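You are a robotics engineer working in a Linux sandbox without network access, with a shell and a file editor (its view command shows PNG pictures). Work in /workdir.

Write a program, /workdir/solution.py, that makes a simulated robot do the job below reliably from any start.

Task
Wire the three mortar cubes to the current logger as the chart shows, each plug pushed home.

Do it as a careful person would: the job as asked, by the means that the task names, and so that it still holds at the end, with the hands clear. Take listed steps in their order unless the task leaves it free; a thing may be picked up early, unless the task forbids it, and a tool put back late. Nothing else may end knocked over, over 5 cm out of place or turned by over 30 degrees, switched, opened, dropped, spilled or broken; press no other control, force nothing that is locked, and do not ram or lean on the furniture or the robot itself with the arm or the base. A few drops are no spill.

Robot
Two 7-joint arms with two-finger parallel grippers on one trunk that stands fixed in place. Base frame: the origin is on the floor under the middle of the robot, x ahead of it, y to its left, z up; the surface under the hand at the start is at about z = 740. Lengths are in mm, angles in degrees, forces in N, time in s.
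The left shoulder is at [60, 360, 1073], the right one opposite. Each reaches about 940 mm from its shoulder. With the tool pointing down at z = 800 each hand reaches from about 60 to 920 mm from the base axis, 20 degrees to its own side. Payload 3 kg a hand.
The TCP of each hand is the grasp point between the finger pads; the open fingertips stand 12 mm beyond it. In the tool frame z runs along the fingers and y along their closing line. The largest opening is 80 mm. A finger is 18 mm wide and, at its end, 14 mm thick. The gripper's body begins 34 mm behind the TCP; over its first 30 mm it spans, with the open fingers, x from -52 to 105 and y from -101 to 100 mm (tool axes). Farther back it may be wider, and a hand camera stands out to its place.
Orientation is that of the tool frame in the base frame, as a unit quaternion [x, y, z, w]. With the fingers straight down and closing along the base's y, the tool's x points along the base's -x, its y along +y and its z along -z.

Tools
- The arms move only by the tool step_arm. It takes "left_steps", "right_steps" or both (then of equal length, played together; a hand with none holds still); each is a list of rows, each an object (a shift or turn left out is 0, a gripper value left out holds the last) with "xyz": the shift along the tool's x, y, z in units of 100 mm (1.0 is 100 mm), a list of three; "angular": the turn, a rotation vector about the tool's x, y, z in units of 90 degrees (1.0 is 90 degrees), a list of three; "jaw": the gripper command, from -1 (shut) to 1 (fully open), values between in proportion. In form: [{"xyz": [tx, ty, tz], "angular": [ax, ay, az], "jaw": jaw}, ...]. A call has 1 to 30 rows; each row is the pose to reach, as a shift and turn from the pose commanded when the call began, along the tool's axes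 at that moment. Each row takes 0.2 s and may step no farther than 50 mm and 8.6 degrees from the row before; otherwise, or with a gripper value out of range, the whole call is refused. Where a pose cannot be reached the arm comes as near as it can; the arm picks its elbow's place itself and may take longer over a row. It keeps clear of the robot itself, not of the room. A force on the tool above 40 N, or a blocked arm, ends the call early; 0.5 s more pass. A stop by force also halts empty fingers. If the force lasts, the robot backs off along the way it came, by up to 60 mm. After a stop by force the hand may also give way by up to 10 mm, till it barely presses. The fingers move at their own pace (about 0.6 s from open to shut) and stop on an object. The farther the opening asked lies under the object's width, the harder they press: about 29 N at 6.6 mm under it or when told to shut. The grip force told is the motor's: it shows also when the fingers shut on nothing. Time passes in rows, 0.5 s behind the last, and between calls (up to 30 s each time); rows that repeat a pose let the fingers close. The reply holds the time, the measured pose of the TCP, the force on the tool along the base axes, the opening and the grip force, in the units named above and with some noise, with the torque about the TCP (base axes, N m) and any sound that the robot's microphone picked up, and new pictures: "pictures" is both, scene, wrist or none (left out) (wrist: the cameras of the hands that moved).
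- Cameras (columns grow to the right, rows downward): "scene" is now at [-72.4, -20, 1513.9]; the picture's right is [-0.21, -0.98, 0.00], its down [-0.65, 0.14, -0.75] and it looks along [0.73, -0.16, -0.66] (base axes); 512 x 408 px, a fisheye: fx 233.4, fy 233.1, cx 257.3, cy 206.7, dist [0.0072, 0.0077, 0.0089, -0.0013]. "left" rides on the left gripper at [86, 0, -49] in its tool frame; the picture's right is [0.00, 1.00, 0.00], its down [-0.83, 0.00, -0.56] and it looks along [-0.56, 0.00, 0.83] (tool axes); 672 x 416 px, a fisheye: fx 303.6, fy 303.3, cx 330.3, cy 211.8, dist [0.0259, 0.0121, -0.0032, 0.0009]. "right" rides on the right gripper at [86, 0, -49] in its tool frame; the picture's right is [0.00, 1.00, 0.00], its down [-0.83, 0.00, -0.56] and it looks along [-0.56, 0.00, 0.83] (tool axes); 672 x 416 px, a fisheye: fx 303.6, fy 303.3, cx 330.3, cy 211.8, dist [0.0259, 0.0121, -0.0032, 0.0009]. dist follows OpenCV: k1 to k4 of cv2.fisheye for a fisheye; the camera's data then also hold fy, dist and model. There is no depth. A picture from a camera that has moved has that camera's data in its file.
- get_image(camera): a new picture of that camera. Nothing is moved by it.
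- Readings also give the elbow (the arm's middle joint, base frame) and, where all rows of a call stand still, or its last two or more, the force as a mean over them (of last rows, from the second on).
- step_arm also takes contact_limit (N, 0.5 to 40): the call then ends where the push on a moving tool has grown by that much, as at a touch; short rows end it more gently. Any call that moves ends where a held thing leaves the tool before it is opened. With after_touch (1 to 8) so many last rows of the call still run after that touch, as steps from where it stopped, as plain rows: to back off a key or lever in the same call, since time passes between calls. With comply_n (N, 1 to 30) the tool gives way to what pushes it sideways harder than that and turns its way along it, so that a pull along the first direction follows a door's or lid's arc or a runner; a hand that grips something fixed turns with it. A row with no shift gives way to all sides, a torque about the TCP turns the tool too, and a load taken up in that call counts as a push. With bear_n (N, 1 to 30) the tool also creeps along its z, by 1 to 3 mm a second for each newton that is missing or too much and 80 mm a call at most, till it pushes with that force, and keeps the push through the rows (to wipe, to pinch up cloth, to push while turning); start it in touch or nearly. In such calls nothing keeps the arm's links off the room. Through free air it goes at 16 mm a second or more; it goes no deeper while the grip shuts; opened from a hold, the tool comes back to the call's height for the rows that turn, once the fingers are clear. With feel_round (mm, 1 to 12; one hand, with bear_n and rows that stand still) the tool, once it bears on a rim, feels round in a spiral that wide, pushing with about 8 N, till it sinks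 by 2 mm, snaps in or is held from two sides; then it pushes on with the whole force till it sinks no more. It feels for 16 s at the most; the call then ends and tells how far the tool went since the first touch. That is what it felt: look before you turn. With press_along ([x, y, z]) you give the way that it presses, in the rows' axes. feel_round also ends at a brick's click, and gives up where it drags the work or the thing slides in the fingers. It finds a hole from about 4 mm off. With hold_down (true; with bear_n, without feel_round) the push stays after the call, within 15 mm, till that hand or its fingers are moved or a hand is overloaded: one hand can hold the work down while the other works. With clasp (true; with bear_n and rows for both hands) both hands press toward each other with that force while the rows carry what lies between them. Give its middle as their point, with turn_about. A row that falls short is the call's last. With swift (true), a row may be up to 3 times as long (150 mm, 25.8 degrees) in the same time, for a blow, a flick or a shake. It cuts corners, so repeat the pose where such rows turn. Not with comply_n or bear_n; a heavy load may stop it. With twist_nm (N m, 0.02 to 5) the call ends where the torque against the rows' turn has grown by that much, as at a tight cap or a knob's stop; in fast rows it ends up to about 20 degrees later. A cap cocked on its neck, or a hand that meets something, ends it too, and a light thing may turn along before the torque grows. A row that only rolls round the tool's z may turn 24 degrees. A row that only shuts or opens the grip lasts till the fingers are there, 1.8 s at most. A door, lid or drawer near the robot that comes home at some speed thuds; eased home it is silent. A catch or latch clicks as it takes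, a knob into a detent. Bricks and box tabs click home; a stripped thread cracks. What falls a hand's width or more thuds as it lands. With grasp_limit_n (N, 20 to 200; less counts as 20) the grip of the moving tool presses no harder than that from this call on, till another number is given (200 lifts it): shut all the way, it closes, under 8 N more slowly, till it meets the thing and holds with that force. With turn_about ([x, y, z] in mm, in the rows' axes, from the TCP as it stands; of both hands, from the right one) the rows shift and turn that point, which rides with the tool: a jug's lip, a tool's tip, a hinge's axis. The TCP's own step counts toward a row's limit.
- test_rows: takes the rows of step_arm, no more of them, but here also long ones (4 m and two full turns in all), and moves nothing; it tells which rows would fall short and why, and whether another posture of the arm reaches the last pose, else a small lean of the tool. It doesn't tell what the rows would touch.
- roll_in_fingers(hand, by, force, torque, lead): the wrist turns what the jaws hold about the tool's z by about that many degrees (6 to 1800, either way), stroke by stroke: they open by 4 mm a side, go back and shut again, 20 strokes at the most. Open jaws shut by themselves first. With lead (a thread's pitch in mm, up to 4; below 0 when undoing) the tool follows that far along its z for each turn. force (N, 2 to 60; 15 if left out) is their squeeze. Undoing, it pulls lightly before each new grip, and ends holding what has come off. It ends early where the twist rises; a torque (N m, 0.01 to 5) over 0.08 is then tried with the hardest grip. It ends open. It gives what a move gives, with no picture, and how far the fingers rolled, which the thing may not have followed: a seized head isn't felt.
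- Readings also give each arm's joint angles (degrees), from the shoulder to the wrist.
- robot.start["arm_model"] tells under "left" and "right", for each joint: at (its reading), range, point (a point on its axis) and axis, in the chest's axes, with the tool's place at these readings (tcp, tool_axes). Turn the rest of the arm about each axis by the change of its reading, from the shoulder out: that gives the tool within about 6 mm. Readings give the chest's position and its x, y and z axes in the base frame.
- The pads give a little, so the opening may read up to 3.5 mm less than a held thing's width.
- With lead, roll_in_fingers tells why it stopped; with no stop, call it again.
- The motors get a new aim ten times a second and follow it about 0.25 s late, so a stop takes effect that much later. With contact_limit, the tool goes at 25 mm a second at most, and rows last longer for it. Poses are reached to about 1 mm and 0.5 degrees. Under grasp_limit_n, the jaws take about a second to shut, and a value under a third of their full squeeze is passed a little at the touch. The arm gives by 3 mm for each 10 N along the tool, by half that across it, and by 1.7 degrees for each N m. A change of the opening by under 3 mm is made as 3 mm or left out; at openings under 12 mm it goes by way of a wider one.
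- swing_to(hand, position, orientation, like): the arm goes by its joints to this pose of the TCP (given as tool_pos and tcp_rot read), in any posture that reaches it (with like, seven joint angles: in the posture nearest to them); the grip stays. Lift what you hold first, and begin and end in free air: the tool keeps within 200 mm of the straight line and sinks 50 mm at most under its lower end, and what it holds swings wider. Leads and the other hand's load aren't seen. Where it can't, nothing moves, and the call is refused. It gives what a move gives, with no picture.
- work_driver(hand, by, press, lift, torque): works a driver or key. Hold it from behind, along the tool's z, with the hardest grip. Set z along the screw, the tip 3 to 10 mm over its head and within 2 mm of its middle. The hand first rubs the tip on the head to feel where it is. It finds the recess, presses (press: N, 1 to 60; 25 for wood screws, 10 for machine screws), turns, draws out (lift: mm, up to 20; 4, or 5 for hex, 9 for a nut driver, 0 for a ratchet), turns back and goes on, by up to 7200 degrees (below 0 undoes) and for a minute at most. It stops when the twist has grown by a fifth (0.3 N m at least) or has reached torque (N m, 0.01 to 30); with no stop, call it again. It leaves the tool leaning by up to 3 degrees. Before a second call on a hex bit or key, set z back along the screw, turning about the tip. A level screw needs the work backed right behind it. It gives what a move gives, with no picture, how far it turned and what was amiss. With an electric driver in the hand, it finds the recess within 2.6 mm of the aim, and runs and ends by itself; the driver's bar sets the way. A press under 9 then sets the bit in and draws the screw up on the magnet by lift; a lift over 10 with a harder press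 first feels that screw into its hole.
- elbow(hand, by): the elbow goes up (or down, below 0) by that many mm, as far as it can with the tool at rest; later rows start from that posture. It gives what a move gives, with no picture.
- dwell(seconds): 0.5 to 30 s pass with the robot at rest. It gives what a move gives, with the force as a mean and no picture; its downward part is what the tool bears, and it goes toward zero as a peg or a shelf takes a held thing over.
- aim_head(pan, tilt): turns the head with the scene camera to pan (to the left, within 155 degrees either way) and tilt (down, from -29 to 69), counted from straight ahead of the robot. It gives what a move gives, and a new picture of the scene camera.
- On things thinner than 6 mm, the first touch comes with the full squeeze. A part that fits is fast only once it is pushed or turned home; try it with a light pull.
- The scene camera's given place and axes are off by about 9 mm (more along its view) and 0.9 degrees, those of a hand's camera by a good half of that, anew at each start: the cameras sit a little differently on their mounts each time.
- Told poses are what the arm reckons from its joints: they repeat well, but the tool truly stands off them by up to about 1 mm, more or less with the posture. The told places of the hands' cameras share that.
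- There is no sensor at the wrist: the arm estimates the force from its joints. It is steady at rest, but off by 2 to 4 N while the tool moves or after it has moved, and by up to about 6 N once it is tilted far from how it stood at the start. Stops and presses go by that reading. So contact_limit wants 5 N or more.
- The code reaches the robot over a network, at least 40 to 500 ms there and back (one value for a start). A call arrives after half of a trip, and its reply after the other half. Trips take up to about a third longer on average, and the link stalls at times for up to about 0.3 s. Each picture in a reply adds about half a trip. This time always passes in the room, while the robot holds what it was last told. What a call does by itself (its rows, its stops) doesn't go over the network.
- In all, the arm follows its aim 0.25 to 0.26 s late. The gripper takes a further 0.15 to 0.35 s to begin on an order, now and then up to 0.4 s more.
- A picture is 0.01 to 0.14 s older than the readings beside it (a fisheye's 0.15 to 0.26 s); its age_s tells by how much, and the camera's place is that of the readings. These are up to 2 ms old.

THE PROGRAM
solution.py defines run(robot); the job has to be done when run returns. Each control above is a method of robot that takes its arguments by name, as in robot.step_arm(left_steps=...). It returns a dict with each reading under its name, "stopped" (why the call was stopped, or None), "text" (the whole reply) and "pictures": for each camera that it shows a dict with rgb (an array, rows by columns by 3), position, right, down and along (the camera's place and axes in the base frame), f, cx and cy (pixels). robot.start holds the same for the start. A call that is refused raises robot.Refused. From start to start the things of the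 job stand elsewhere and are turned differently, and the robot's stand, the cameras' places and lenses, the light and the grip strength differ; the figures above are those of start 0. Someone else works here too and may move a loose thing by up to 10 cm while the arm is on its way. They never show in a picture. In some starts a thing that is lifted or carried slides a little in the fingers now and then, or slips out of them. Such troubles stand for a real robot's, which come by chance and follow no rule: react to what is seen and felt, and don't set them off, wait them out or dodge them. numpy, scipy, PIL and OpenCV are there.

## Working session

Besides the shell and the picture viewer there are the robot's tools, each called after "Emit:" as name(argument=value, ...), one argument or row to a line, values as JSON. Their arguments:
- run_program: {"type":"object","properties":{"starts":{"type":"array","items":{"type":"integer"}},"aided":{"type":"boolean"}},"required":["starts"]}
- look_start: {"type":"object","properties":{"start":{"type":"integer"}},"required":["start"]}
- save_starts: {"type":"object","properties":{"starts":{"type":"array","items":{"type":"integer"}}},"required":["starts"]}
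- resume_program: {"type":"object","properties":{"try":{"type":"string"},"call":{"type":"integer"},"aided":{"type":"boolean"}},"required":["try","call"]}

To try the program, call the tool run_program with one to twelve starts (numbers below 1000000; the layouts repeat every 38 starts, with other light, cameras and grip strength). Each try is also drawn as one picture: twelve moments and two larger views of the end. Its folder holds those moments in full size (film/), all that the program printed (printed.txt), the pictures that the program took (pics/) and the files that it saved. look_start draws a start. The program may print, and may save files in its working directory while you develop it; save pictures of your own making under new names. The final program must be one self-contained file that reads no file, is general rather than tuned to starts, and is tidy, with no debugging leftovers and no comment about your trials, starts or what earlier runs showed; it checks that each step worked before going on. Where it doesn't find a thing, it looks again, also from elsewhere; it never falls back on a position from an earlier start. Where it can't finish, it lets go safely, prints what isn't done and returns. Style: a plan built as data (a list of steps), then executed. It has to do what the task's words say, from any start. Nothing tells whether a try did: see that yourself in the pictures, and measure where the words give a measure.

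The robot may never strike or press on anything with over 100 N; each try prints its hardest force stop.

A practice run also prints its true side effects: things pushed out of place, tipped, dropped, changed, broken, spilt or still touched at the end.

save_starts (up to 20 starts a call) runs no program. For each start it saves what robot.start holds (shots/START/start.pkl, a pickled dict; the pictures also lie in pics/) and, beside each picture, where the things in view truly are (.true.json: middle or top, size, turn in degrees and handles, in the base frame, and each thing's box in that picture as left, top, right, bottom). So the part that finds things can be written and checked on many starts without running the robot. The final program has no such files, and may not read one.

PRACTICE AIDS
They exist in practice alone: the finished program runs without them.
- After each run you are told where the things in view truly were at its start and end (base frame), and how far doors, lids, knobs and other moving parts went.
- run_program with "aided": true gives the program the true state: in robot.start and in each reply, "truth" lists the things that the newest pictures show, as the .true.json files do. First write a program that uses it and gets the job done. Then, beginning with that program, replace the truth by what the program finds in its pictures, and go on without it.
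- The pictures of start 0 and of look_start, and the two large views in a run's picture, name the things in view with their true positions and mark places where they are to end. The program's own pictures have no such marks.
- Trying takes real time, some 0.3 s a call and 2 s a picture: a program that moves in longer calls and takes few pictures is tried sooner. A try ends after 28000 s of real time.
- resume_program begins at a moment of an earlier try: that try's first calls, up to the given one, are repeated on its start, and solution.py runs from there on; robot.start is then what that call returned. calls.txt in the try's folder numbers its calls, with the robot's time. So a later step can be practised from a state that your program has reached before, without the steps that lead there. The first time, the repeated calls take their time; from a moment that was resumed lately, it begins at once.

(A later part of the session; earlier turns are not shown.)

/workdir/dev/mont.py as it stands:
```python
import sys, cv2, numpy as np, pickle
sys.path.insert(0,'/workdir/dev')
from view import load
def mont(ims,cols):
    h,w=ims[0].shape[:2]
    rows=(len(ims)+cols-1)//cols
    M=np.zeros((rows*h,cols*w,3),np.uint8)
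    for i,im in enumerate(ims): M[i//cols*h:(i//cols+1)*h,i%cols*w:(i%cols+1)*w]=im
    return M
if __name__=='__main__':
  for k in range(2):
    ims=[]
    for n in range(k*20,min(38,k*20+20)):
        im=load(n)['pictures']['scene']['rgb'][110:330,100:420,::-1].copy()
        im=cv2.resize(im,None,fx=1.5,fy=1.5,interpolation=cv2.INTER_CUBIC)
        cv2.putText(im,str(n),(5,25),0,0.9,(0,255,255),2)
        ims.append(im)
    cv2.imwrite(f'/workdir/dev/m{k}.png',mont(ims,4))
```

```bash
cd /workdir; sed -n 1,310p src/g_job.py
```

```text
# ---------------------------------------------------------------- the bench

TRAVEL_Z = 905.0                # fingertips pass over everything at this height of the TCP
VIEW_Z = 1000.0
OPEN = 80.0
AJAR = 22.0                     # an opening that lets go of a plug and spares its neighbours


class Bench:
    """What is known of the things and the leads, and how the hands get about to look at them."""

    def __init__(self, robot):
        self.rig = Rig(robot)
        self.things, self.cubes, self.logger = [], [], None
        self.leads, self.ends, self.links = [], [], []
        self.plans, self.edge, self.scanned = [], None, False
        self.fronts = []            # views of the things' faces
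        self.ghosts = []            # what looked like a plug from afar, but not from near
        self.checked = []           # the things whose plugs were seen to be in since a lead was last moved

    # ---- getting about

    def parked(self, hand):
        return np.array([390.0, 400.0 * SIDE[hand], 1060.0])

    def rise(self):
        """Lifts the hands that are down among the things."""
        low = [hand for hand in HANDS if self.rig.aim[hand][0][2] < TRAVEL_Z - 10]
        if low:
            self.rig.go({hand: [((*self.rig.aim[hand][0][:2], TRAVEL_Z), None)] for hand in low})

    def swing(self, hand, position, angles):
        """Takes a hand to a place high over the bench."""
        here = self.rig.aim[hand][0]
        if here[2] < VIEW_Z - 50:
            self.rig.move(hand, (*here[:2], VIEW_Z - 40))
        self.rig.swing(hand, position, angles)

    def park(self, hand):
        if np.linalg.norm(self.rig.aim[hand][0] - self.parked(hand)) > 20:
            self.swing(hand, self.parked(hand), (0, 0, 0))

    def visit(self, hand, position, angles, opening=OPEN, look=True):
        """Brings one hand to a pose in free air, with the other out of its way, and looks from there."""
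        rig = self.rig
        self.rise()
        self.park(HANDS[hand == "left"])
        angles = (rig.wrist_yaw(hand, position, angles[0]), *angles[1:])
        if np.linalg.norm(rig.aim[hand][0] - self.parked(hand)) < 20 or abs(rig.state[hand + "_joint angles"][2]) > 25:
            self.swing(hand, rig.within_reach(hand, np.array([*position[:2], VIEW_Z - 30]), angles), angles)
        path = [((*position[:2], max(position[2], TRAVEL_Z)), angles)] + [(position, None)] * int(position[2] < TRAVEL_Z)
        reply = rig.go({hand: path}, opening=opening, look=look)
        return rig.view(hand, reply) if look else None

    def peer(self, hand, position, angles):
        """A view from a pose, or from as near to it as the hand reaches."""
        return self.visit(hand, self.rig.within_reach(hand, np.array(position, float), angles), angles)

    def nearest_hand(self, position):
        return min(HANDS, key=lambda hand: np.linalg.norm(position - self.rig.shoulder[hand]))

    def allowed(self, hand, place):
        """Whether a hand can work there with the other one parked."""
        return np.linalg.norm((place - self.parked(HANDS[hand == "left"]))[:2]) > 265

    def withdraw(self):
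        self.rise()
        for hand in HANDS:
            self.park(hand)

    # ---- finding the sockets

    def others(self, thing):
        return [other for other in self.things if other is not thing]

    def survey(self):
        """Finds the things by their sockets, and from the same pictures how the hands' cameras sit."""
        rig, views = self.rig, []
        for hand in HANDS:
            self.swing(hand, np.array([480.0, 160.0 * SIDE[hand], 980.0]), (0, 25, 0))
        for x in (480.0, 600.0, 400.0):
            views += rig.look({hand: ((x, 160 * SIDE[hand], 980), (0, 25, 0)) for hand in HANDS})
            if len(pair_groups(views)) >= 4:
                break
        else:
            raise Setback("the sockets were not found")
        places = np.array([group[0]["places"].mean(0) for group in pair_groups(views)])
        front = np.array([np.median(places[:, 0]), (places[:, 1].min() + places[:, 1].max()) / 2 - 60, TABLE_Z])
        stations = [((120, 40, 150, 0, 0, 0), (120, -260, 150, 0, 0, 0)),
                    ((140, 290, 150, 0, 0, 0), (120, -40, 150, 0, 0, 0)),
                    ((160, 300, 145, -35, 15, 0), (140, -150, 145, 35, 15, 0)),
                    ((140, 180, 150, 35, 0, 0), (140, -180, 150, -35, 0, 0)),
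                    ((170, 200, 160, 0, 20, -20), (160, -160, 160, 0, 20, 20))]
        for aside in (0.0, 50.0, -50.0):
            for station in stations:
                views += rig.look({hand: (front + (-back, left + aside, up), angles)
                                   for hand, (back, left, up, *angles) in zip(HANDS, station)})
            groups = [group for group in pair_groups(views) if len(group) > 1]
            if len(groups) >= 6:
                groups = sorted(sorted(groups, key=len)[-6:], key=lambda group: -group[0]["places"][0, 1])
                tracks = [[pair["rings"][k] for pair in group] for group in groups for k in (0, 1)]
                places, rig.mount = adjust(tracks, np.concatenate([group[0]["places"] for group in groups]), rig.mount, 1e3)
                low = places[:, 2] < (places[:, 2].min() + places[:, 2].max()) / 2
                if low.sum() == 6:
                    places[:, 2] = heights = TABLE_Z + np.where(low, *SOCKET_HEIGHTS)
                    places, rig.mount = adjust(tracks, places, rig.mount, 0.3)
                    places[:, 2] = heights
                    self.logger = Thing(places[low])
                    self.cubes = [Thing(pair) for pair in places[~low].reshape(3, 2, 3)]
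                    self.things, self.fronts = [self.logger] + self.cubes, views
                    note("things", [(thing.middle, round(thing.yaw, 1)) for thing in self.things])
                    return
        raise Setback("not all sockets were found")

    def refind(self, thing):
        """Looks where a thing stands now, from other places too; gives the views and the plugs seen in it."""
        wanted, views, plugs, before = thing.free(), [], [], thing.middle
        middle = np.mean([thing.socket(i) for i in wanted], 0) if wanted else thing.middle
        for number, (back, left) in enumerate(((95, 0), (140, 50), (140, -50), (210, 0))):
            views.append(self.peer(self.nearest_hand(middle), (middle[0] - back, middle[1] + left, TRAVEL_Z + 10), (0, 5, 0)))
            plugs += seated_plugs(views[-1], thing) if any(thing.plugged) else []
            seen = thing.locate(views, self.others(thing), 135.0, plugs if thing.is_logger else ())
            if (len(seen) >= (4 if number < 2 else 3) if thing.is_logger else
                    len(seen) == 2 or thing.square_up(views[-1], min(seen, default=None))):
                thing.backed &= bool(thing.middle[0] > before[0] - 3)
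                note(" refound", thing.name, thing.middle, round(thing.yaw, 1), "moved", thing.middle - before, "looks", number + 1, seen)
                return views, plugs
        raise Setback(f"{thing.name} was not found again")

    def read_chart(self):
        """Reads the chart, the cubes' letters and the channels' numbers, and so which cube goes to which sockets."""
        logger, chart = self.logger, None
        x, y, _ = logger.middle
        for hand, back, left in (("left", 40, 20), ("right", 40, -40), ("left", 110, 90), ("right", 110, -110)):
            chart = chart or chart_links(self.peer(hand, (x - back, y + left, 1020), (0, 45, 0)), np.array([x + 200, y, 880]))
            letters = spell([names_above(self.fronts, cube, 0.0, 50.0) for cube in self.cubes], LETTERS)
            digits = spell([names_above(self.fronts, logger, left, 80.0) for left in logger.offsets.reshape(3, 2).mean(1)], DIGITS)
            if chart and letters and digits:
                break
            if not (letters and digits):
                self.fronts = [self.peer(self.nearest_hand(thing.middle), thing.point(-back - 60, left / 2, 110), (0, 10, 0))
                               for thing in self.things]
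        else:
            raise Setback("the names could not be read" if chart else "the chart could not be read")
        logger.channels = digits
        for cube, letter in zip(self.cubes, letters):
            cube.name = "cube " + letter
            self.links.append((cube, digits.index(chart[letter])))
        note("links", [(cube.name, digits[pair]) for cube, pair in self.links])

    def ends_in(self, thing):
        return [end for end in self.ends if end["socket"] and end["socket"][0] is thing]

    def check_plugs(self, thing):
        """Looks whether the plugs in a thing are still there; one that has come out is loose again."""
        views, plugs = self.refind(thing)
        for end in self.ends_in(thing):
            index = end["socket"][1]
            near = [plug for plug in plugs
                    if plug["colour"] == end["colour"] and np.linalg.norm(plug["socket"] - thing.socket(index)) < 12]
            note("  check", thing.name, index, [(round(p["score"], 2), ((p["socket"] - thing.socket(index)) @ tool_axes(thing.yaw) * (-1, 1, 1))[:2]) for p in near], "ring", thing.ring_shows(views, index), "glare", round(thing.glare(views[0], index), 2), "call", len(LOG))
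            if not near and thing.ring_shows(views, index):
                thing.plugged[index], self.scanned = False, False
                end.update(socket=None, home=False, snapped=False, stirred=True, place=thing.point(-60, thing.offsets[index]))
        self.checked.append(thing)

    # ---- finding the leads

    def flatten(self, view, low, high, cell=1.0):
        return Plan(view, low, high, [hull for thing in self.things for hull in thing.hulls()], cell)

    def table_views(self, offset=(0.0, 0.0)):
        """Plans of the table's two halves, seen by the hands from above."""
        rig, (x, y, _), angles = self.rig, self.logger.middle, (0, -18, 0)
        self.rise()
        places = {hand: rig.within_reach(hand, np.array([x - 120 + offset[0], y + 160 * SIDE[hand] + offset[1], VIEW_Z]), angles)
                  for hand in HANDS}
        for hand in sorted(HANDS, key=lambda hand: rig.aim[hand][0][2]):
            self.swing(hand, places[hand], angles)
        views = rig.look({hand: (places[hand], angles) for hand in HANDS}, opening=OPEN)
        audit_call()
        return [self.flatten(view, (x - 390, view.position[1] - 330), (x + 40, view.position[1] + 330)) for view in views]

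    def sighted(self, plans):
        plugs = [dict(plug, score=plug["score"] - 0.0003 * np.linalg.norm((plug["place"] - plan.view.position)[:2]))
                 for plan in plans for plug in find_plugs(plan)]
        return distinct([plug for plug in plugs if plug["score"] > 0.75 or not any(overlap(plug, ghost) for ghost in self.ghosts)])

    def find_leads(self):
        """Finds the twelve plugs and which of them belong together."""
        plans = []
        for offset in ((0, 0), (40, 60), (40, -60), (-70, 0)):
            plans += self.table_views(offset)
            plugs = self.sighted(plans)
            sets = [[plug for plug in plugs if plug["colour"] == colour][:6] for colour in COLOURS]
            if all(len(some) == 6 and some[-1]["score"] > 0.4 for some in sets):
                break
        else:
            raise Setback("not all plugs were found")
        self.plans, self.scanned = plans[:2], True
        self.edge = max(plan.front_edge() for plan in self.plans)
        note("edge", self.edge)
        for some in sets:
            self.leads += min(pairings(some), key=lambda pairs: sum(unlike(a, b) for a, b in pairs))
        for lead in self.leads:
            for end, partner in (lead, lead[::-1]):
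                end.update(partner=partner, socket=None, home=False, snapped=False, seen=True, stirred=False, sent=None, tries=[])
                self.ends.append(end)
        audit(self)

    def scan(self, wanted):
        """Looks where the loose plugs lie now; looks from other places too if the wanted one does not show."""
        if self.scanned and wanted["seen"]:
            return
        loose, plans = [end for end in self.ends if end["socket"] is None], []
        for offset in ((0, 0), (40, 70), (40, -70), (-80, 0)):
            plans += self.table_views(offset)
            found = follow(loose, self.sighted(plans))
            if any(end is wanted and plug for end, plug in zip(loose, found)):
                break
        for end, plug in zip(loose, found):
            end["seen"] = plug is not None
            if plug:
                end.update(plug, stirred=False, sent=None, tries=end["tries"] if apart(end, plug) < 15 else [])
        self.plans, self.scanned = plans[:2], True
        audit(self)
        for thing in self.things:
            if thing.gap(wanted["place"]) < 110 and thing.free() and not thing.shows([plan.view for plan in plans]):
                note(" not shown", thing.name)
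                self.refind(thing)

    def inspect(self, hand, end):
        """Looks straight down on a plug from near, and gives the plan."""
        place = end["place"]
        view = self.peer(hand, (place[0] + 72, place[1], TRAVEL_Z), (0, -14, 0))
        plan = self.flatten(view, place[:2] - (170, 280), place[:2] + (140, 280), 0.7)
        plug = refine_plug(plan, end["colour"], place, end["yaw"])
        note(" inspect", round(plug["score"], 2), "off", plug["place"] - place, round(wrap(plug["yaw"] - end["yaw"]), 1))
        if plug["score"] < 0.3:
            self.ghosts.append({"place": place, "yaw": end["yaw"]})
            end["stirred"] = end["partner"]["stirred"] = True
            raise Setback("a plug was not where it had been seen")
        end.update(plug)
        return plan


# ---------------------------------------------------------------- the job

TILTS = (10.0, 16.0, 22.0)      # with which a plug is taken and plugged in; more tilt reaches farther
EFFORT = {"plug": 0.0, "rake": 0.8, "move": 0.9, "cable": 1.2}      # of the ways to get at a plug
FEELING, SLIDING, LATCHING = 12.0, 22.0, 29.0       # pushes on a plug


class Job(Bench):
    """The handling of the leads."""

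    def __init__(self, robot):
        super().__init__(robot)
        self.held = None

    def recover(self):
        """After a setback: lays down what is held and lifts the hands."""
        self.scanned = False
        try:
            if self.held:
                self.lay_down(HANDS)
        finally:
            if self.held:
                self.let_go(self.held["hand"])
        self.rise()

    # ---- taking plugs and laying them down

    def send(self, end, place, yaw):
        """Notes where a plug is being taken."""
        end["sent"], end["partner"]["stirred"], self.scanned = {"place": np.array(place), "yaw": yaw}, True, False
        self.checked.clear()

    def hover(self, hand, grip, look=False):
        return self.visit(hand, grip.position + 60 * UP, grip.angles, grip.opening, look)

    def set_down(self, hand, position):
        """Lowers the fingers till they touch; gives how far above the position that was."""
        self.scanned = False
        self.rig.move(hand, position + 17 * UP, step=16)
        self.rig.move(hand, position - 4 * UP, step=2.0, contact_limit=5)
        return self.rig.position(hand)[2] - position[2]

    def let_go(self, hand, opening=AJAR):
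        self.held = None
        self.rig.shift(hand, 0.8 * UP)
        self.rig.move(hand, opening=opening, rest=3)
        self.rig.shift(hand, 50 * UP, step=15)

    def hold(self, hand, end, grip):
        ahead = float(np.linalg.norm(end["place"] - grip.spot)) * (grip.kind == "cable")
        self.held = {"hand": hand, "end": end, "grip": grip, "ahead": ahead,
                     "turn": 0.0 if ahead else wrap(end["yaw"] - grip.angles[0])}
        self.send(end, end["place"], end["yaw"])

    def bring(self, position, angles=None):
        """Carries what is held; where its cable is caught, puts it back where it was taken."""
        rig, hand, end, grip = self.rig, self.held["hand"], self.held["end"], self.held["grip"]
        if not rig.haul(hand, position, angles):
            self.send(end, end["place"], end["yaw"])
            end["tries"].append((grip.kind, grip.spot))
            back = (rig.wrist_yaw(hand, grip.position, grip.angles[0]), *grip.angles[1:])
            if rig.haul(hand, (*grip.position[:2], rig.aim[hand][0][2]), back, limit=9.0):
```

```bash
cd /workdir; sed -n 311,610p src/g_job.py; cat src/h_plan.py
```

```text
                self.set_down(hand, grip.position + 4 * UP)
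            self.let_go(hand, 36.0)
            raise Setback("a cable was caught")

    def take(self, hand, end, grip, plan):
        """Takes a plug by its body; gives the place of the pin's tip in the tool frame."""
        rig, axis, aside = self.rig, heading(end["yaw"]), heading(end["yaw"] + 90)
        near = self.flatten(self.hover(hand, grip, look=True), end["place"][:2] - 70, end["place"][:2] + 70, 0.5)
        again = refine_plug(near, end["colour"], end["place"], end["yaw"])
        note(" hover", round(again["score"], 2), (again["place"] - end["place"]) @ tool_axes(end["yaw"]), round(wrap(again["yaw"] - end["yaw"]), 1))
        if again["score"] < 0.0:
            end["stirred"] = end["partner"]["stirred"] = True
            raise Setback("a plug was not where it had been seen")
        position = grip.position + np.clip((again["place"] - end["place"]) @ aside, -5, 5) * (again["score"] > 0.5) * aside
        above = self.set_down(hand, position)
        table = above if abs(above) < 2.2 else 0.5
        if above < 6.0:
            rig.move(hand, position + max(table + grip.rise, above + 0.3) * UP, step=4)
            rig.move(hand, opening=0.0, rest=4)
        note(" touch", round(above, 1), "rise", grip.rise, "opening", grip.opening, "width", rig.width(hand))
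        if not 9.0 < rig.width(hand) < 11.7:
            end["stirred"] = True
            end["tries"] += [("plug", grip.spot), ("move", grip.spot)]
            self.let_go(hand, grip.opening)
            raise Setback("a plug could not be taken")
        self.hold(hand, end, grip)
        tip = end["place"] + (BODY_LENGTH / 2 + PIN_LENGTH) * axis + table * UP
        tip = (tip - rig.position(hand)) @ tool_axes(*grip.angles) * (1, 0, 1)
        covered = litter(plan, clutter_about(plan, end)[0], end["place"], end["yaw"], (0, 40), (5, 11)).min() > 2
        if covered and room(self.things, rig.aim[hand][0] - 36 * axis, grip.angles, 11.0) > 4:
            note(" backing out")
            self.bring(rig.aim[hand][0] + 5 * UP - 36 * axis)
        return tip

    def awkward(self, hand, grip):
        """What it costs a hand to turn as a grip needs."""
        yaw = self.rig.wrist_yaw(hand, grip.position, grip.angles[0])
        return abs(yaw) / 900 + self.rig.strain(hand, grip.position, yaw) / 100

    def resting_place(self, hands):
        """A bare spot on which the held plug can be laid, and from which one of these hands can take it."""
        rig, hand, end = self.rig, self.held["hand"], self.held["end"]
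        ahead, (yaw_now, tilt, _) = self.held["ahead"], rig.angles(hand)
        here = rig.position(hand) + ahead * heading(yaw_now)
        best, least = None, math.inf
        spots = itertools.product(np.arange(self.edge + 65, self.logger.middle[0] - 90, 20.0),
                                  self.logger.middle[1] + np.arange(-340, 341, 20.0), (-60, -30, 0, 30, 60))
        for x, y, turn in spots:
            place, yaw = np.array([x, y, PLUG_Z]), yaw_now + turn
            cost = np.linalg.norm((place - here)[:2]) / 100 + abs(turn) / 90
            if cost < least and np.linalg.norm(place - end["partner"]["place"]) < 480:
                mine = Grip(place - ahead * heading(yaw), yaw, tilt, AJAR)
                next_one = Grip(place, yaw + self.held["turn"], TILTS[0], AJAR)
                cost += abs(rig.wrist_yaw(hand, place, yaw) - yaw) + rig.strain(hand, place, yaw) / 10
                cost += max(self.edge + 30 - (place - max(ahead + 30, 100) * heading(next_one.angles[0]))[0], 0) / 20
                takers = [other for other in hands if next_one.spare_reach(rig, other) > 15 and self.allowed(other, place)]
                if cost < least and takers and mine.spare_reach(rig, hand) > 0 and self.allowed(hand, mine.spot):
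                    cost += min(self.awkward(other, next_one) for other in takers)
                    cost += 40 * (1 - bare_share(self.plans, place, next_one.angles[0]))
                    if cost < least and min(mine.room(self.things), next_one.room(self.things)) > 12:
                        best, least = mine, cost
        note(" lay down", best and (best.spot, round(best.angles[0])), round(least, 2))
        return best or self.held["grip"]

    def lay_down(self, hands):
        rig, hand, grip = self.rig, self.held["hand"], self.resting_place(hands)
        yaw, here = rig.wrist_yaw(hand, grip.position, grip.angles[0]), rig.aim[hand][0]
        self.send(self.held["end"], grip.spot + self.held["ahead"] * heading(yaw), yaw + self.held["turn"])
        self.bring((*here[:2], TRAVEL_Z - 20))
        self.bring((*grip.position[:2], TRAVEL_Z - 20), (yaw, *grip.angles[1:]))
        self.set_down(hand, grip.position + 4 * UP)
        self.let_go(hand)

    def rake(self, hand, end, grip):
        """Draws a plug that lies too near the things toward the robot, with shut fingers."""
        rig = self.rig
        for way in np.arange(20.0, 150.0, 8.0):
            after = Grip(end["place"] - (way, 0, 0), end["yaw"], TILTS[0], AJAR)
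            if after.room(self.things) > 14:
                break
        self.hover(hand, grip)
        above = self.set_down(hand, grip.position)
        note(" rake", grip.spot, grip.angles[1], "touch", round(above, 1), "way", round(way))
        self.send(end, after.spot, end["yaw"])
        rig.shift(hand, 0.6 * UP)
        rig.haul(hand, rig.aim[hand][0] - (way + 12, 0, 0), limit=6.0)
        rig.go({hand: [(rig.aim[hand][0] + (6, 0, 2), None), (rig.aim[hand][0] + (6, 0, 50), None)]}, step=15)

    def draw_out(self, hand, end, grip, hands):
        """Pinches a plug's cable, draws the plug out from under what lies on it, and lays it on a bare spot."""
        rig = self.rig
        self.hover(hand, grip)
        above = self.set_down(hand, grip.position)
        rig.shift(hand, 0.3 * UP, opening=0.0, rest=4)
        on_cone = np.linalg.norm(end["place"] - grip.spot) < BODY_LENGTH / 2 + CONE_LENGTH + FINGER_WIDTH / 2 + 2
        note(" draw out", round(np.linalg.norm(end["place"] - grip.spot)), "touch", round(above, 1), "width", rig.width(hand))
        if not 1.0 < rig.width(hand) < (10.5 if on_cone else 4.5):
            self.let_go(hand, grip.opening)
            raise Setback("a cable could not be pinched")
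        self.hold(hand, end, grip)
        self.lay_down(hands)

    # ---- plugging in

    def approach(self, thing, index, tilt, tip, depth):
        """The TCP's position with the pin's tip that deep in a socket."""
        return thing.socket(index) + depth * heading(thing.yaw) - tool_axes(thing.yaw, tilt) @ tip

    def line_up(self, thing, index, tilt, tip, reach):
        """Brings the held plug over its socket, and looks whether that is still within reach of where it was."""
        rig, hand, end = self.rig, self.held["hand"], self.held["end"]
        over, was = self.approach(thing, index, tilt, tip, -60.0), thing.socket(index)
        angles, views = (rig.wrist_yaw(hand, over, thing.yaw), tilt, 0), []
        side = math.copysign(30.0, over[1] - end["partner"]["place"][1])
        self.bring((*rig.aim[hand][0][:2], TRAVEL_Z - 20))
        for left in (-side, side):
            self.send(end, over, thing.yaw)
            self.bring((over[0], over[1] + left, TRAVEL_Z), angles)
            views.append(rig.view(hand, rig.move(hand, look=True)))
            seen = thing.locate(views, self.others(thing), reach)
            if index in seen and len(seen) >= min(len(thing.free()), 2):
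                break
        note(" lined up", seen, thing.socket(index) - was, round(thing.yaw, 1), "w", rig.width(hand), "F", rig.force(hand), "side", left == side)
        if not 8.5 < rig.width(hand) < 12.5:
            raise Setback("a plug slipped from the fingers")
        if not seen:
            self.lay_down(HANDS)
            self.refind(thing)
            raise Setback(f"{thing.name} was not where it had been seen")

    def pin_is_in(self, hand, ahead):
        """Whether the held plug resists a small move downward, as it does with its pin in a socket."""
        rig, start = self.rig, self.rig.position(hand)
        relief = 1.5 + 0.4 * max(-rig.force(hand) @ ahead, 0.0)
        rig.move(hand, start - relief * ahead - 4.5 * UP, step=2.5, rest=1)
        sunk = start[2] - rig.position(hand)[2]
        note("  wiggle", rig.position(hand) - start, rig.force(hand))
        rig.shift(hand, 4.5 * UP, step=3)
        return sunk < 2.0

    def feel_in(self, thing, index, tilt, tip):
        """Feels the held plug into its socket; gives the place of the pin's tip and whether it has snapped home.

        A thing may give way before a pin that has missed, so depth alone does not show that the pin is in."""
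        rig, hand, reach = self.rig, self.held["hand"], 14.0
        for radius in (4, 4, 7, 9):
            self.line_up(thing, index, tilt, tip, reach)
            ahead, snaps = heading(thing.yaw), rig.snaps
            before = self.approach(thing, index, tilt, tip, -26.0)
            angles = (rig.wrist_yaw(hand, before, thing.yaw), tilt, 0)
            rig.go({hand: [((*before[:2], TRAVEL_Z - 25), angles), (before, None)]}, step=20)
            rig.move(hand, self.approach(thing, index, tilt, tip, -11.0), step=8, rest=1)
            reply = rig.press(hand, ahead, FEELING, 10, feel_round=radius)
            pin = rig.position(hand) + rig.axes(hand) @ tip
            depth = (pin - thing.socket(index)) @ ahead
            note(" feel", radius, (pin - thing.socket(index)) @ tool_axes(thing.yaw) * (-1, 1, -1), angles_of(rig.axes(hand)) - angles, reply.get("heard"), reply.get(f"the {hand} tool went since the first touch"), rig.force(hand), rig.width(hand), str(reply["stopped"])[30:50], "call", len(LOG))
            if rig.snaps > snaps or depth > 5.0 and self.pin_is_in(hand, ahead):
                return rig.position(hand) + rig.axes(hand) @ tip, rig.snaps > snaps
            rig.shift(hand, -45.0 * ahead, step=6)
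            if depth > 4.0:
                thing.middle, reach = thing.middle + depth * ahead * (0.5 if thing.is_logger else 1.0), 40.0
        raise Setback("a plug would not go into its socket")

    def shove(self, hand, end, shoulder, tilt):
        """Shuts the fingers behind a plug in its socket, slides its thing to the rail and pushes the plug home.

        A plug jams under a push that is not straight, so the hand gives way sideways, and a thing that
        has slid far, and has turned by it, is left to be looked at first. Gives how far the hand went."""
        rig, thing = self.rig, end["socket"][0]
        ahead, snaps = heading(thing.yaw), rig.snaps
        for back in (12.0, 19.0):
            rig.move(hand, shoulder - (back + 0.15 * tilt) * ahead + 6 * UP, step=10)
            rig.move(hand, opening=0.0, rest=3)
            if rig.width(hand) < 6.0:
                break
            rig.move(hand, opening=AJAR, rest=3)
        start, angles, width = rig.position(hand), (thing.yaw, tilt, 0), rig.width(hand)
        free = itertools.takewhile(lambda way: room(self.others(thing), start + way * ahead, angles, width) > -3
                                   and rig.spare_reach(hand, start + way * ahead, angles) > -10, range(0, 170, 5))
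        goal = start + max([*free, 20]) * ahead
        thing.backed = bool(rig.move(hand, goal, step=1.6, contact_limit=SLIDING)["stopped"])
        note(" shove width", width, "went", (rig.position(hand) - start) @ tool_axes(thing.yaw) * (-1, 1, -1), "of", round(np.linalg.norm(goal - start)), "snap", rig.snaps > snaps, "backed", thing.backed, "call", len(LOG))
        for _ in range(2):
            if not (end["home"] or rig.snaps > snaps) and thing.backed and (rig.position(hand) - start) @ ahead < 18.0:
                reply = rig.press(hand, ahead, LATCHING, 12, comply_n=1.0)
                note("  latch", (rig.position(hand) - start) @ tool_axes(thing.yaw) * (-1, 1, -1), angles_of(rig.axes(hand)) - angles, rig.force(hand), "snap", rig.snaps > snaps, reply["stopped"])
                end["home"] = end["snapped"]
        if rig.snaps > snaps:
            end["home"] = end["snapped"] = True
        rig.move(hand, opening=AJAR, rest=3)
        return rig.position(hand) - start

    def insert(self, end, thing, index, tilt, tip):
        """Plugs the held plug in, lets go of it and sees where that has left the thing."""
        rig, hand = self.rig, self.held["hand"]
        pin, snapped = self.feel_in(thing, index, tilt, tip)
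        ahead, shift = heading(thing.yaw), np.zeros(3)
        self.held, thing.plugged[index] = None, True
        end.update(socket=(thing, index), place=thing.socket(index), home=snapped, snapped=snapped)
        rig.move(hand, opening=AJAR, rest=3)
        if not (snapped and thing.backed):
            shoulder = np.array([*(pin - (PIN_LENGTH + BODY_LENGTH) * ahead)[:2], thing.middle[2]])
            shift = self.shove(hand, end, shoulder, tilt)
        reply = rig.shift(hand, 45 * UP, step=15, look=True)
        slid = (pin + shift - thing.socket(index)) @ ahead - PIN_LENGTH - 2.5
        note(" glare", round(thing.glare(rig.view(hand, reply), index), 2), "slid", round(slid, 1), "home", end["home"])
        if slid > 5.0 or abs(shift @ heading(thing.yaw + 90)) > 4.0:
            thing.middle = thing.middle + slid * ahead
            if end["home"]:
                self.refind(thing)

    def ways(self, thing, index):
        """The hands and tilts with which a socket can be reached, also once its thing has slid to the rail."""
        place = thing.socket(index) + (self.slide(thing) - 12) * heading(thing.yaw)
        return [(hand, tilt) for hand, tilt in itertools.product(HANDS, TILTS)
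                if self.rig.spare_reach(hand, place, (thing.yaw, tilt, 0)) > 0]

    def push_home(self, end):
        """Goes back to a plug that is in its socket and shoves it."""
        rig, (thing, index) = self.rig, end["socket"]
        self.check_plugs(thing)
        if not end["socket"]:
            raise Setback("a plug has come out of its socket")
        ways = sorted(self.ways(thing, index), key=lambda way: way[1])
        if not ways:
            raise Setback(f"{thing.name} is out of reach")
        (hand, tilt), ahead = ways[0], heading(thing.yaw)
        shoulder = thing.socket(index) - (BODY_LENGTH + (0.0 if end["home"] else 5.0)) * ahead
        self.visit(hand, shoulder - 14.0 * ahead + 50 * UP, (thing.yaw, tilt, 0), AJAR, look=False)
        thing.middle = thing.middle + max(self.shove(hand, end, shoulder, tilt) @ ahead - 6.0, 0.0) * ahead
        self.scanned = False
        rig.shift(hand, 45 * UP, step=15)
        self.refind(thing)

    def slide(self, thing):
        """How far a thing can be expected to slide before it meets the rail."""
        lines = [other.middle[0] + (0.0 if other.backed else 10.0) for other in self.things]
        return 0.0 if thing.backed else max(lines) - thing.middle[0]

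    def in_the_way(self, thing, index):
        """The things that stand so far out that the hand would meet them at this socket."""
        place = thing.socket(index) + (self.slide(thing) * (not thing.is_logger) - 24) * heading(thing.yaw) + 8 * UP
        return [other for other in self.others(thing)
                if not other.backed and room([other], place, (thing.yaw, TILTS[0], 0), AJAR) < -2]

    def choose(self, plan, end, ways):
        """The hand and the grip that promise to get a plug on with the least trouble."""
        rig, path = self.rig, own_cable(plan, end, 240.0)
        grips = plug_grips(plan, end, TILTS) + cable_grips(plan, end, path)
        if Grip(end["place"], end["yaw"], TILTS[0], AJAR).room(self.things) < 8:
            grips += rakes(plan, end, path)
        options = []
        for grip, hand in itertools.product(grips, HANDS):
            spare = grip.spare_reach(rig, hand)
            if spare > 0 and self.allowed(hand, grip.spot) and grip.spot[0] > self.edge + 5:
                cost = EFFORT[grip.kind] + grip.trouble + self.awkward(hand, grip) + max(60 - spare, 0) / 600
                cost += sum(0.4 + 0.4 * (np.linalg.norm(spot - grip.spot) < 5) for kind, spot in end["tries"] if kind == grip.kind)
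                if grip.kind in ("plug", "move"):
                    cost += grip.angles[1] / 200 + 0.7 * (grip.kind == "plug" and (hand, grip.angles[1]) not in ways)
                options.append((cost, hand, grip))
        for cost, hand, grip in sorted(options, key=lambda option: option[0]):
            if grip.room(self.things) > (2 if grip.kind == "rake" else 4):
                note(" choice", grip.kind, hand, "cost", round(cost, 2), "trouble", round(grip.trouble, 2), "tilt", grip.angles[1], "yaw", round(rig.wrist_yaw(hand, grip.position, grip.angles[0])), "along", round((grip.spot - end["place"]) @ heading(end["yaw"])))
                end["tries"].append((grip.kind, grip.spot))
                return hand, grip
        raise Setback("a plug lies where it cannot be taken")

    def plug_in(self, end, thing, index):
        """Takes one end of a lead to its socket or, where it cannot be taken as it lies, frees it first."""
        if end["socket"]:
            return self.push_home(end)
        for other in self.in_the_way(thing, index):
            if not self.ends_in(other):
                raise Setback(f"{other.name} stands in the way")
            return self.push_home(self.ends_in(other)[0])
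        self.scan(end)
        note("plug", end["colour"], [e is end for e in self.ends].index(True), end["place"][:2], round(end["yaw"]), "seen", end["seen"], "->", thing.name, index, "t", self.rig.state["t"], "call", len(LOG))
        ways = self.ways(thing, index)
        if not end["seen"] or not ways:
            raise Setback("the plug was not found" if ways else "the socket is out of reach")
        hands = {hand for hand, _ in ways}
        takers = sorted(hands, key=lambda hand: self.awkward(hand, Grip(end["place"], end["yaw"], TILTS[0], AJAR)))
        above = end["place"] + (72, 0, TRAVEL_Z - PLUG_Z)
        lookers = [hand for hand in takers if self.rig.spare_reach(hand, above, (0, -14, 0)) > -30 and self.allowed(hand, above)]
        plan = self.inspect((lookers + [self.nearest_hand(end["place"])])[0], end)
        hand, grip = self.choose(plan, end, ways)
        if grip.kind == "rake":
            return self.rake(hand, end, grip)
        if grip.kind == "cable":
            return self.draw_out(hand, end, grip, hands)
        tip, tilt = self.take(hand, end, grip, plan), grip.angles[1]
        if grip.kind == "plug" and (hand, tilt) in ways:
            return self.insert(end, thing, index, tilt, tip)
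        return self.lay_down(hands)


# ---------------------------------------------------------------- the plan

Step = collections.namedtuple("Step", "what action done tries")


def hangs(job, lead):
    """Whether a lead runs over the table's front edge soon behind a plug."""
    return any((tail(end) - 130 * heading(end["yaw"]))[0] < job.edge for end in lead)


def moves_for(job, lead, link):
    """Which plug of a lead goes to which socket, untwisted; the farther plug goes first if there is room to take it."""
    (cube, channel), pole = link, COLOURS.index(lead[0]["colour"])
    ends = sorted(lead, key=lambda end: -np.cross(facing(lead), end["place"])[2])
    sockets = sorted([(cube, pole), (job.logger, 2 * channel + pole)], key=lambda socket: -socket[0].socket(socket[1])[1])
    moves = sorted(((end, *socket) for end, socket in zip(ends, sockets)), key=lambda move: -move[0]["place"][0])
    farther = moves[0][0]
    return moves if Grip(farther["place"], farther["yaw"], TILTS[0], AJAR).room(job.things) > 4 else moves[::-1]


def best_moves(job):
    """Hanging leads go first, then the farthest; each goes to a cube near it, at sockets that are free to reach by then."""
    leads = sorted(job.leads, key=lambda lead: (not hangs(job, lead), -lead[0]["place"][0] - lead[1]["place"][0]))
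    in_the_way, options = functools.cache(job.in_the_way), []
    for orders in itertools.product(itertools.permutations(job.links), repeat=len(COLOURS)):
        links, moves, cost = dict(zip(COLOURS, map(iter, orders))), [], 0.0
        for lead in leads:
            link = next(links[lead[0]["colour"]])
            cost += (((lead[0]["place"] - 150 * facing(lead))[1] - link[0].middle[1]) / 300) ** 2
            for end, thing, index in moves_for(job, lead, link):
                cost += len(set(in_the_way(thing, index)) - {move[1] for move in moves})
                moves.append((end, thing, index))
        options.append((cost, moves))
    return min(options, key=lambda option: option[0])[1]


def opening_steps(job):
    return [Step("find the cubes and the logger", job.survey, lambda: job.things, 2),
            Step("read the chart", job.read_chart, lambda: job.links, 2),
            Step("find the six leads", job.find_leads, lambda: job.leads, 2)]


def wiring_steps(job):
    plugging = [Step(f"plug a {end['colour']} lead into {thing.socket_name(index)}",
                     functools.partial(job.plug_in, end, thing, index), functools.partial(end.get, "home"), 8)
                for end, thing, index in best_moves(job)]
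    return plugging + [Step(f"check the plugs in {thing.name}", functools.partial(job.check_plugs, thing),
                            functools.partial(job.checked.__contains__, thing), 2) for thing in job.things]


def execute(job, steps, rounds):
    """Repeats each step till its check holds, and comes back to it in later rounds; gives what is not done."""
    reasons = {}
    for _, step in itertools.product(range(rounds), steps):
        for _ in range(step.tries):
            if step.done():
                break
            try:
                step.action()
            except (Setback, job.rig.robot.Refused) as setback:
                reasons[step] = setback
                note("SETBACK", str(setback)[:150], "call", len(LOG))
                with contextlib.suppress(Setback, job.rig.robot.Refused):
                    job.recover()
        if rounds == 1 and not step.done():
            break
    return [f"{step.what} ({reasons.get(step, 'not reached')})" for step in steps if not step.done()]


def run(robot):
    job = Job(robot)
    try:
        failures = execute(job, opening_steps(job), 1) or execute(job, wiring_steps(job), 3)
        final_looks(job)
        job.withdraw()
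        print("not done: " + "; ".join(failures) if failures else "all six leads are plugged home")
    except Exception as error:
        import traceback
        note(traceback.format_exc())
        print("ERROR", repr(error)[:100])
    finally:
        save_log(job)
```

```bash
cd /workdir; ls dev | head -80; cat dev/lib.py dev/sum.py dev/calls.py dev/sv.py dev/ed.py; ls runs | tail -30; du -sh runs; df -h /workdir | tail -1
```

```text
base.py
bench.pkl
bench.py
cal0.pkl
cal17.pkl
cal19.pkl
cal25.pkl
cal31.pkl
cal5.pkl
cal8_0.pkl
cal8_1.pkl
cal8_10.pkl
cal8_11.pkl
cal8_2.pkl
cal8_3.pkl
cal8_4.pkl
cal8_5.pkl
cal8_6.pkl
cal8_7.pkl
cal8_8.pkl
cal8_9.pkl
calls.py
cam.py
dbg.py
e1.py
e2.py
e3.py
e4.py
e5.py
e6.py
ed.py
lib.py
m0.png
m1.png
mont.py
show.py
sum.py
sv.py
sv_008_start0.pkl
sv_008_start1.pkl
sv_008_start10.pkl
sv_008_start11.pkl
sv_008_start2.pkl
sv_008_start3.pkl
sv_008_start4.pkl
sv_008_start5.pkl
sv_008_start6.pkl
sv_008_start7.pkl
sv_008_start8.pkl
sv_008_start9.pkl
sv_010_start0.pkl
sv_010_start1.pkl
sv_010_start10.pkl
sv_010_start2.pkl
sv_010_start5.pkl
sv_010_start7.pkl
sv_013_start0.pkl
sv_013_start11.pkl
sv_013_start19.pkl
sv_013_start4.pkl
sv_013_start5.pkl
sv_013_start7.pkl
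sv_014_start11.pkl
t1.py
t10.py
t11.py
t12.py
t13.py
t14.py
t15.py
t16.py
t17.py
t18.py
t2.py
t20.py
t21.py
t22.py
t23.py
t24.py
t3.py
import glob, pickle, sys, time, os
for f in sorted(glob.glob('/workdir/src/*.py')):
    exec(compile(open(f).read(), f, 'exec'))
np.set_printoptions(precision=1, suppress=True, linewidth=170)
sys.path.insert(0,'/workdir/dev')
from mont import mont
def logviews(run):
    L = pickle.load(open(f'/workdir/runs/{run}/log.pkl','rb'))
    return [View(p, h) for n,kw,r in L for h,p in r.get('pictures',{}).items() if h!='scene']
def out(im, name='m0'): cv2.imwrite(f'/workdir/dev/{name}.png', np.clip(im,0,255).astype(np.uint8)[...,::-1] if im.ndim==3 else np.clip(im,0,255).astype(np.uint8))
# one line for each attempt at a plug: python3 sum.py RUN...
import sys,re
for run in sys.argv[1:]:
    print('==',run); line=''
    for l in open(f'/workdir/runs/{run}/notes.txt'):
        w=l.split()
        if not w: continue
        if w[0]=='plug':
            m=re.match(r'plug (\w+) (\d+) \[\s*(\S+)\s+(\S+)\s*\] (\S+) seen (\w+) -> (.*) (\d) t (\S+) call (\d+)',l)
            if line: print(line)
            line=f"{float(m[9]):.0f}s c{m[10]} {m[1][0]}{m[2]}>{'L' if 'log' in m[7] else m[7][-1]}{m[8]} ({float(m[3]):.0f},{float(m[4]):.0f},{m[5]}){'' if m[6]=='True' else ' UNSEEN'}"
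        elif w[0]=='choice': line+=f" {w[1]}/{w[2][0]} {w[6]}"
        elif w[0]=='touch' and not 9<float(w[-1])<11.7: line+=f" touch{w[1]} w{w[-1]}"
        elif w[0]=='lay': line+=' lay'
        elif w[0]=='tug': line+='.'
        elif w[0]=='feel': line+=' F'+re.search(r'\[\s*(-?\d+)',l)[1]+('!' if 'snap' in l else '')
        elif w[0]=='shove': line+=' S'+re.search(r'\[\s*(-?\d+)',l)[1]+('!' if 'snap True' in l else '')+('' if 'backed True' in l else 'u')
        elif w[0]=='latch': line+=' L'+('!' if 'snap True' in l else '')
        elif w[0]=='refound': line+=' r'
        elif w[0]=='SETBACK': line+=' <'+' '.join(w[1:-2])[:38]+'>'
    print(line)
import sys,pickle,numpy as np
from lib import *
run=sys.argv[1]; L=pickle.load(open(f'/workdir/runs/{run}/log.pkl','rb'))
def line(i):
    n,kw,r=L[i]
    hs=[h for h in HANDS if h+'_steps' in kw]
    o={k:v for k,v in kw.items() if not k.endswith('_steps') and k not in('press_along','pictures')}
    s=f"{i+1} t={r.get('t')} {o if o else ''} "
    for h in hs:
        s+=f"{h[0]}[{len(kw[h+'_steps'])}] {np.array(r[h+'_tool_pos'])} {angles_of(Rotation.from_quat(r[h+'_tcp_rot']).as_matrix())} F{np.array(r[h+'_contact_force'])} w{r[h+'_gripper_width']} "
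    extra=[l[:170] for l in r['text'].split('\n') if not l.startswith(('left_','right_','chest','head','t:','left joints','right joints','stops so','picture'))]
    return s+(' '.join(extra))
if len(sys.argv)>2:
    for i in range(int(sys.argv[2])-1,min(int(sys.argv[3]),len(L))): print(line(i))
else:
    for i,(n,kw,r) in enumerate(L):
        t=r['text']
        if (r.get('stopped') and 'as much as was asked' not in r['stopped'] and 'feel_round' not in kw) or 'short' in t or ('heard' in r and 'feel_round' not in kw): print(line(i))
# show logged views: python3 sv.py RUN COLS ZOOM x0,y0,x1,y1 CALLh ...
from lib import *
run,cols,z=sys.argv[1],int(sys.argv[2]),float(sys.argv[3]); a=sys.argv[4:]
crop=[int(v) for v in a.pop(0).split(',')] if ',' in a[0] else [0,0,672,416]
L=pickle.load(open(f'/workdir/runs/{run}/log.pkl','rb'))
ims=[]
for k in a:
    h={'l':'left','r':'right'}.get(k[-1]); i=int(k.rstrip('lr'))-1
    P=L[i][2]['pictures']; im=np.ascontiguousarray(P[h or list(P)[0]]['rgb'][::-1,::-1][crop[1]:crop[3],crop[0]:crop[2]])
    im=cv2.resize(im,None,fx=z,fy=z,interpolation=cv2.INTER_CUBIC); cv2.putText(im,k,(5,16),0,0.55,(255,255,0),1); ims.append(im)
out(mont(ims,cols))
def sub(p, pairs):
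    p='/workdir/src/'+p; s=open(p).read()
    for a,b in pairs:
        if isinstance(a,tuple):
            i=s.index(a[0]); j=s.index(a[1],i) if a[1] else len(s); s=s[:i]+b+s[j:]
        else:
            assert s.count(a)==1,(p,a,s.count(a)); s=s.replace(a,b)
    open(p,'w').write(s)
010_start2
010_start5
010_start7
011_start0
011_start1
011_start10
011_start3
011_start5
011_start6
012_start0
013_start0
013_start11
013_start19
013_start4
013_start5
013_start7
014_start11
014_start12
014_start19
015_start11
016_start0
016_start11
016_start12
016_start13
016_start14
016_start15
016_start19
016_start2
016_start4
016_start7
5.1G	runs
/dev/vda        252G  6.7G   75G   9% /
```

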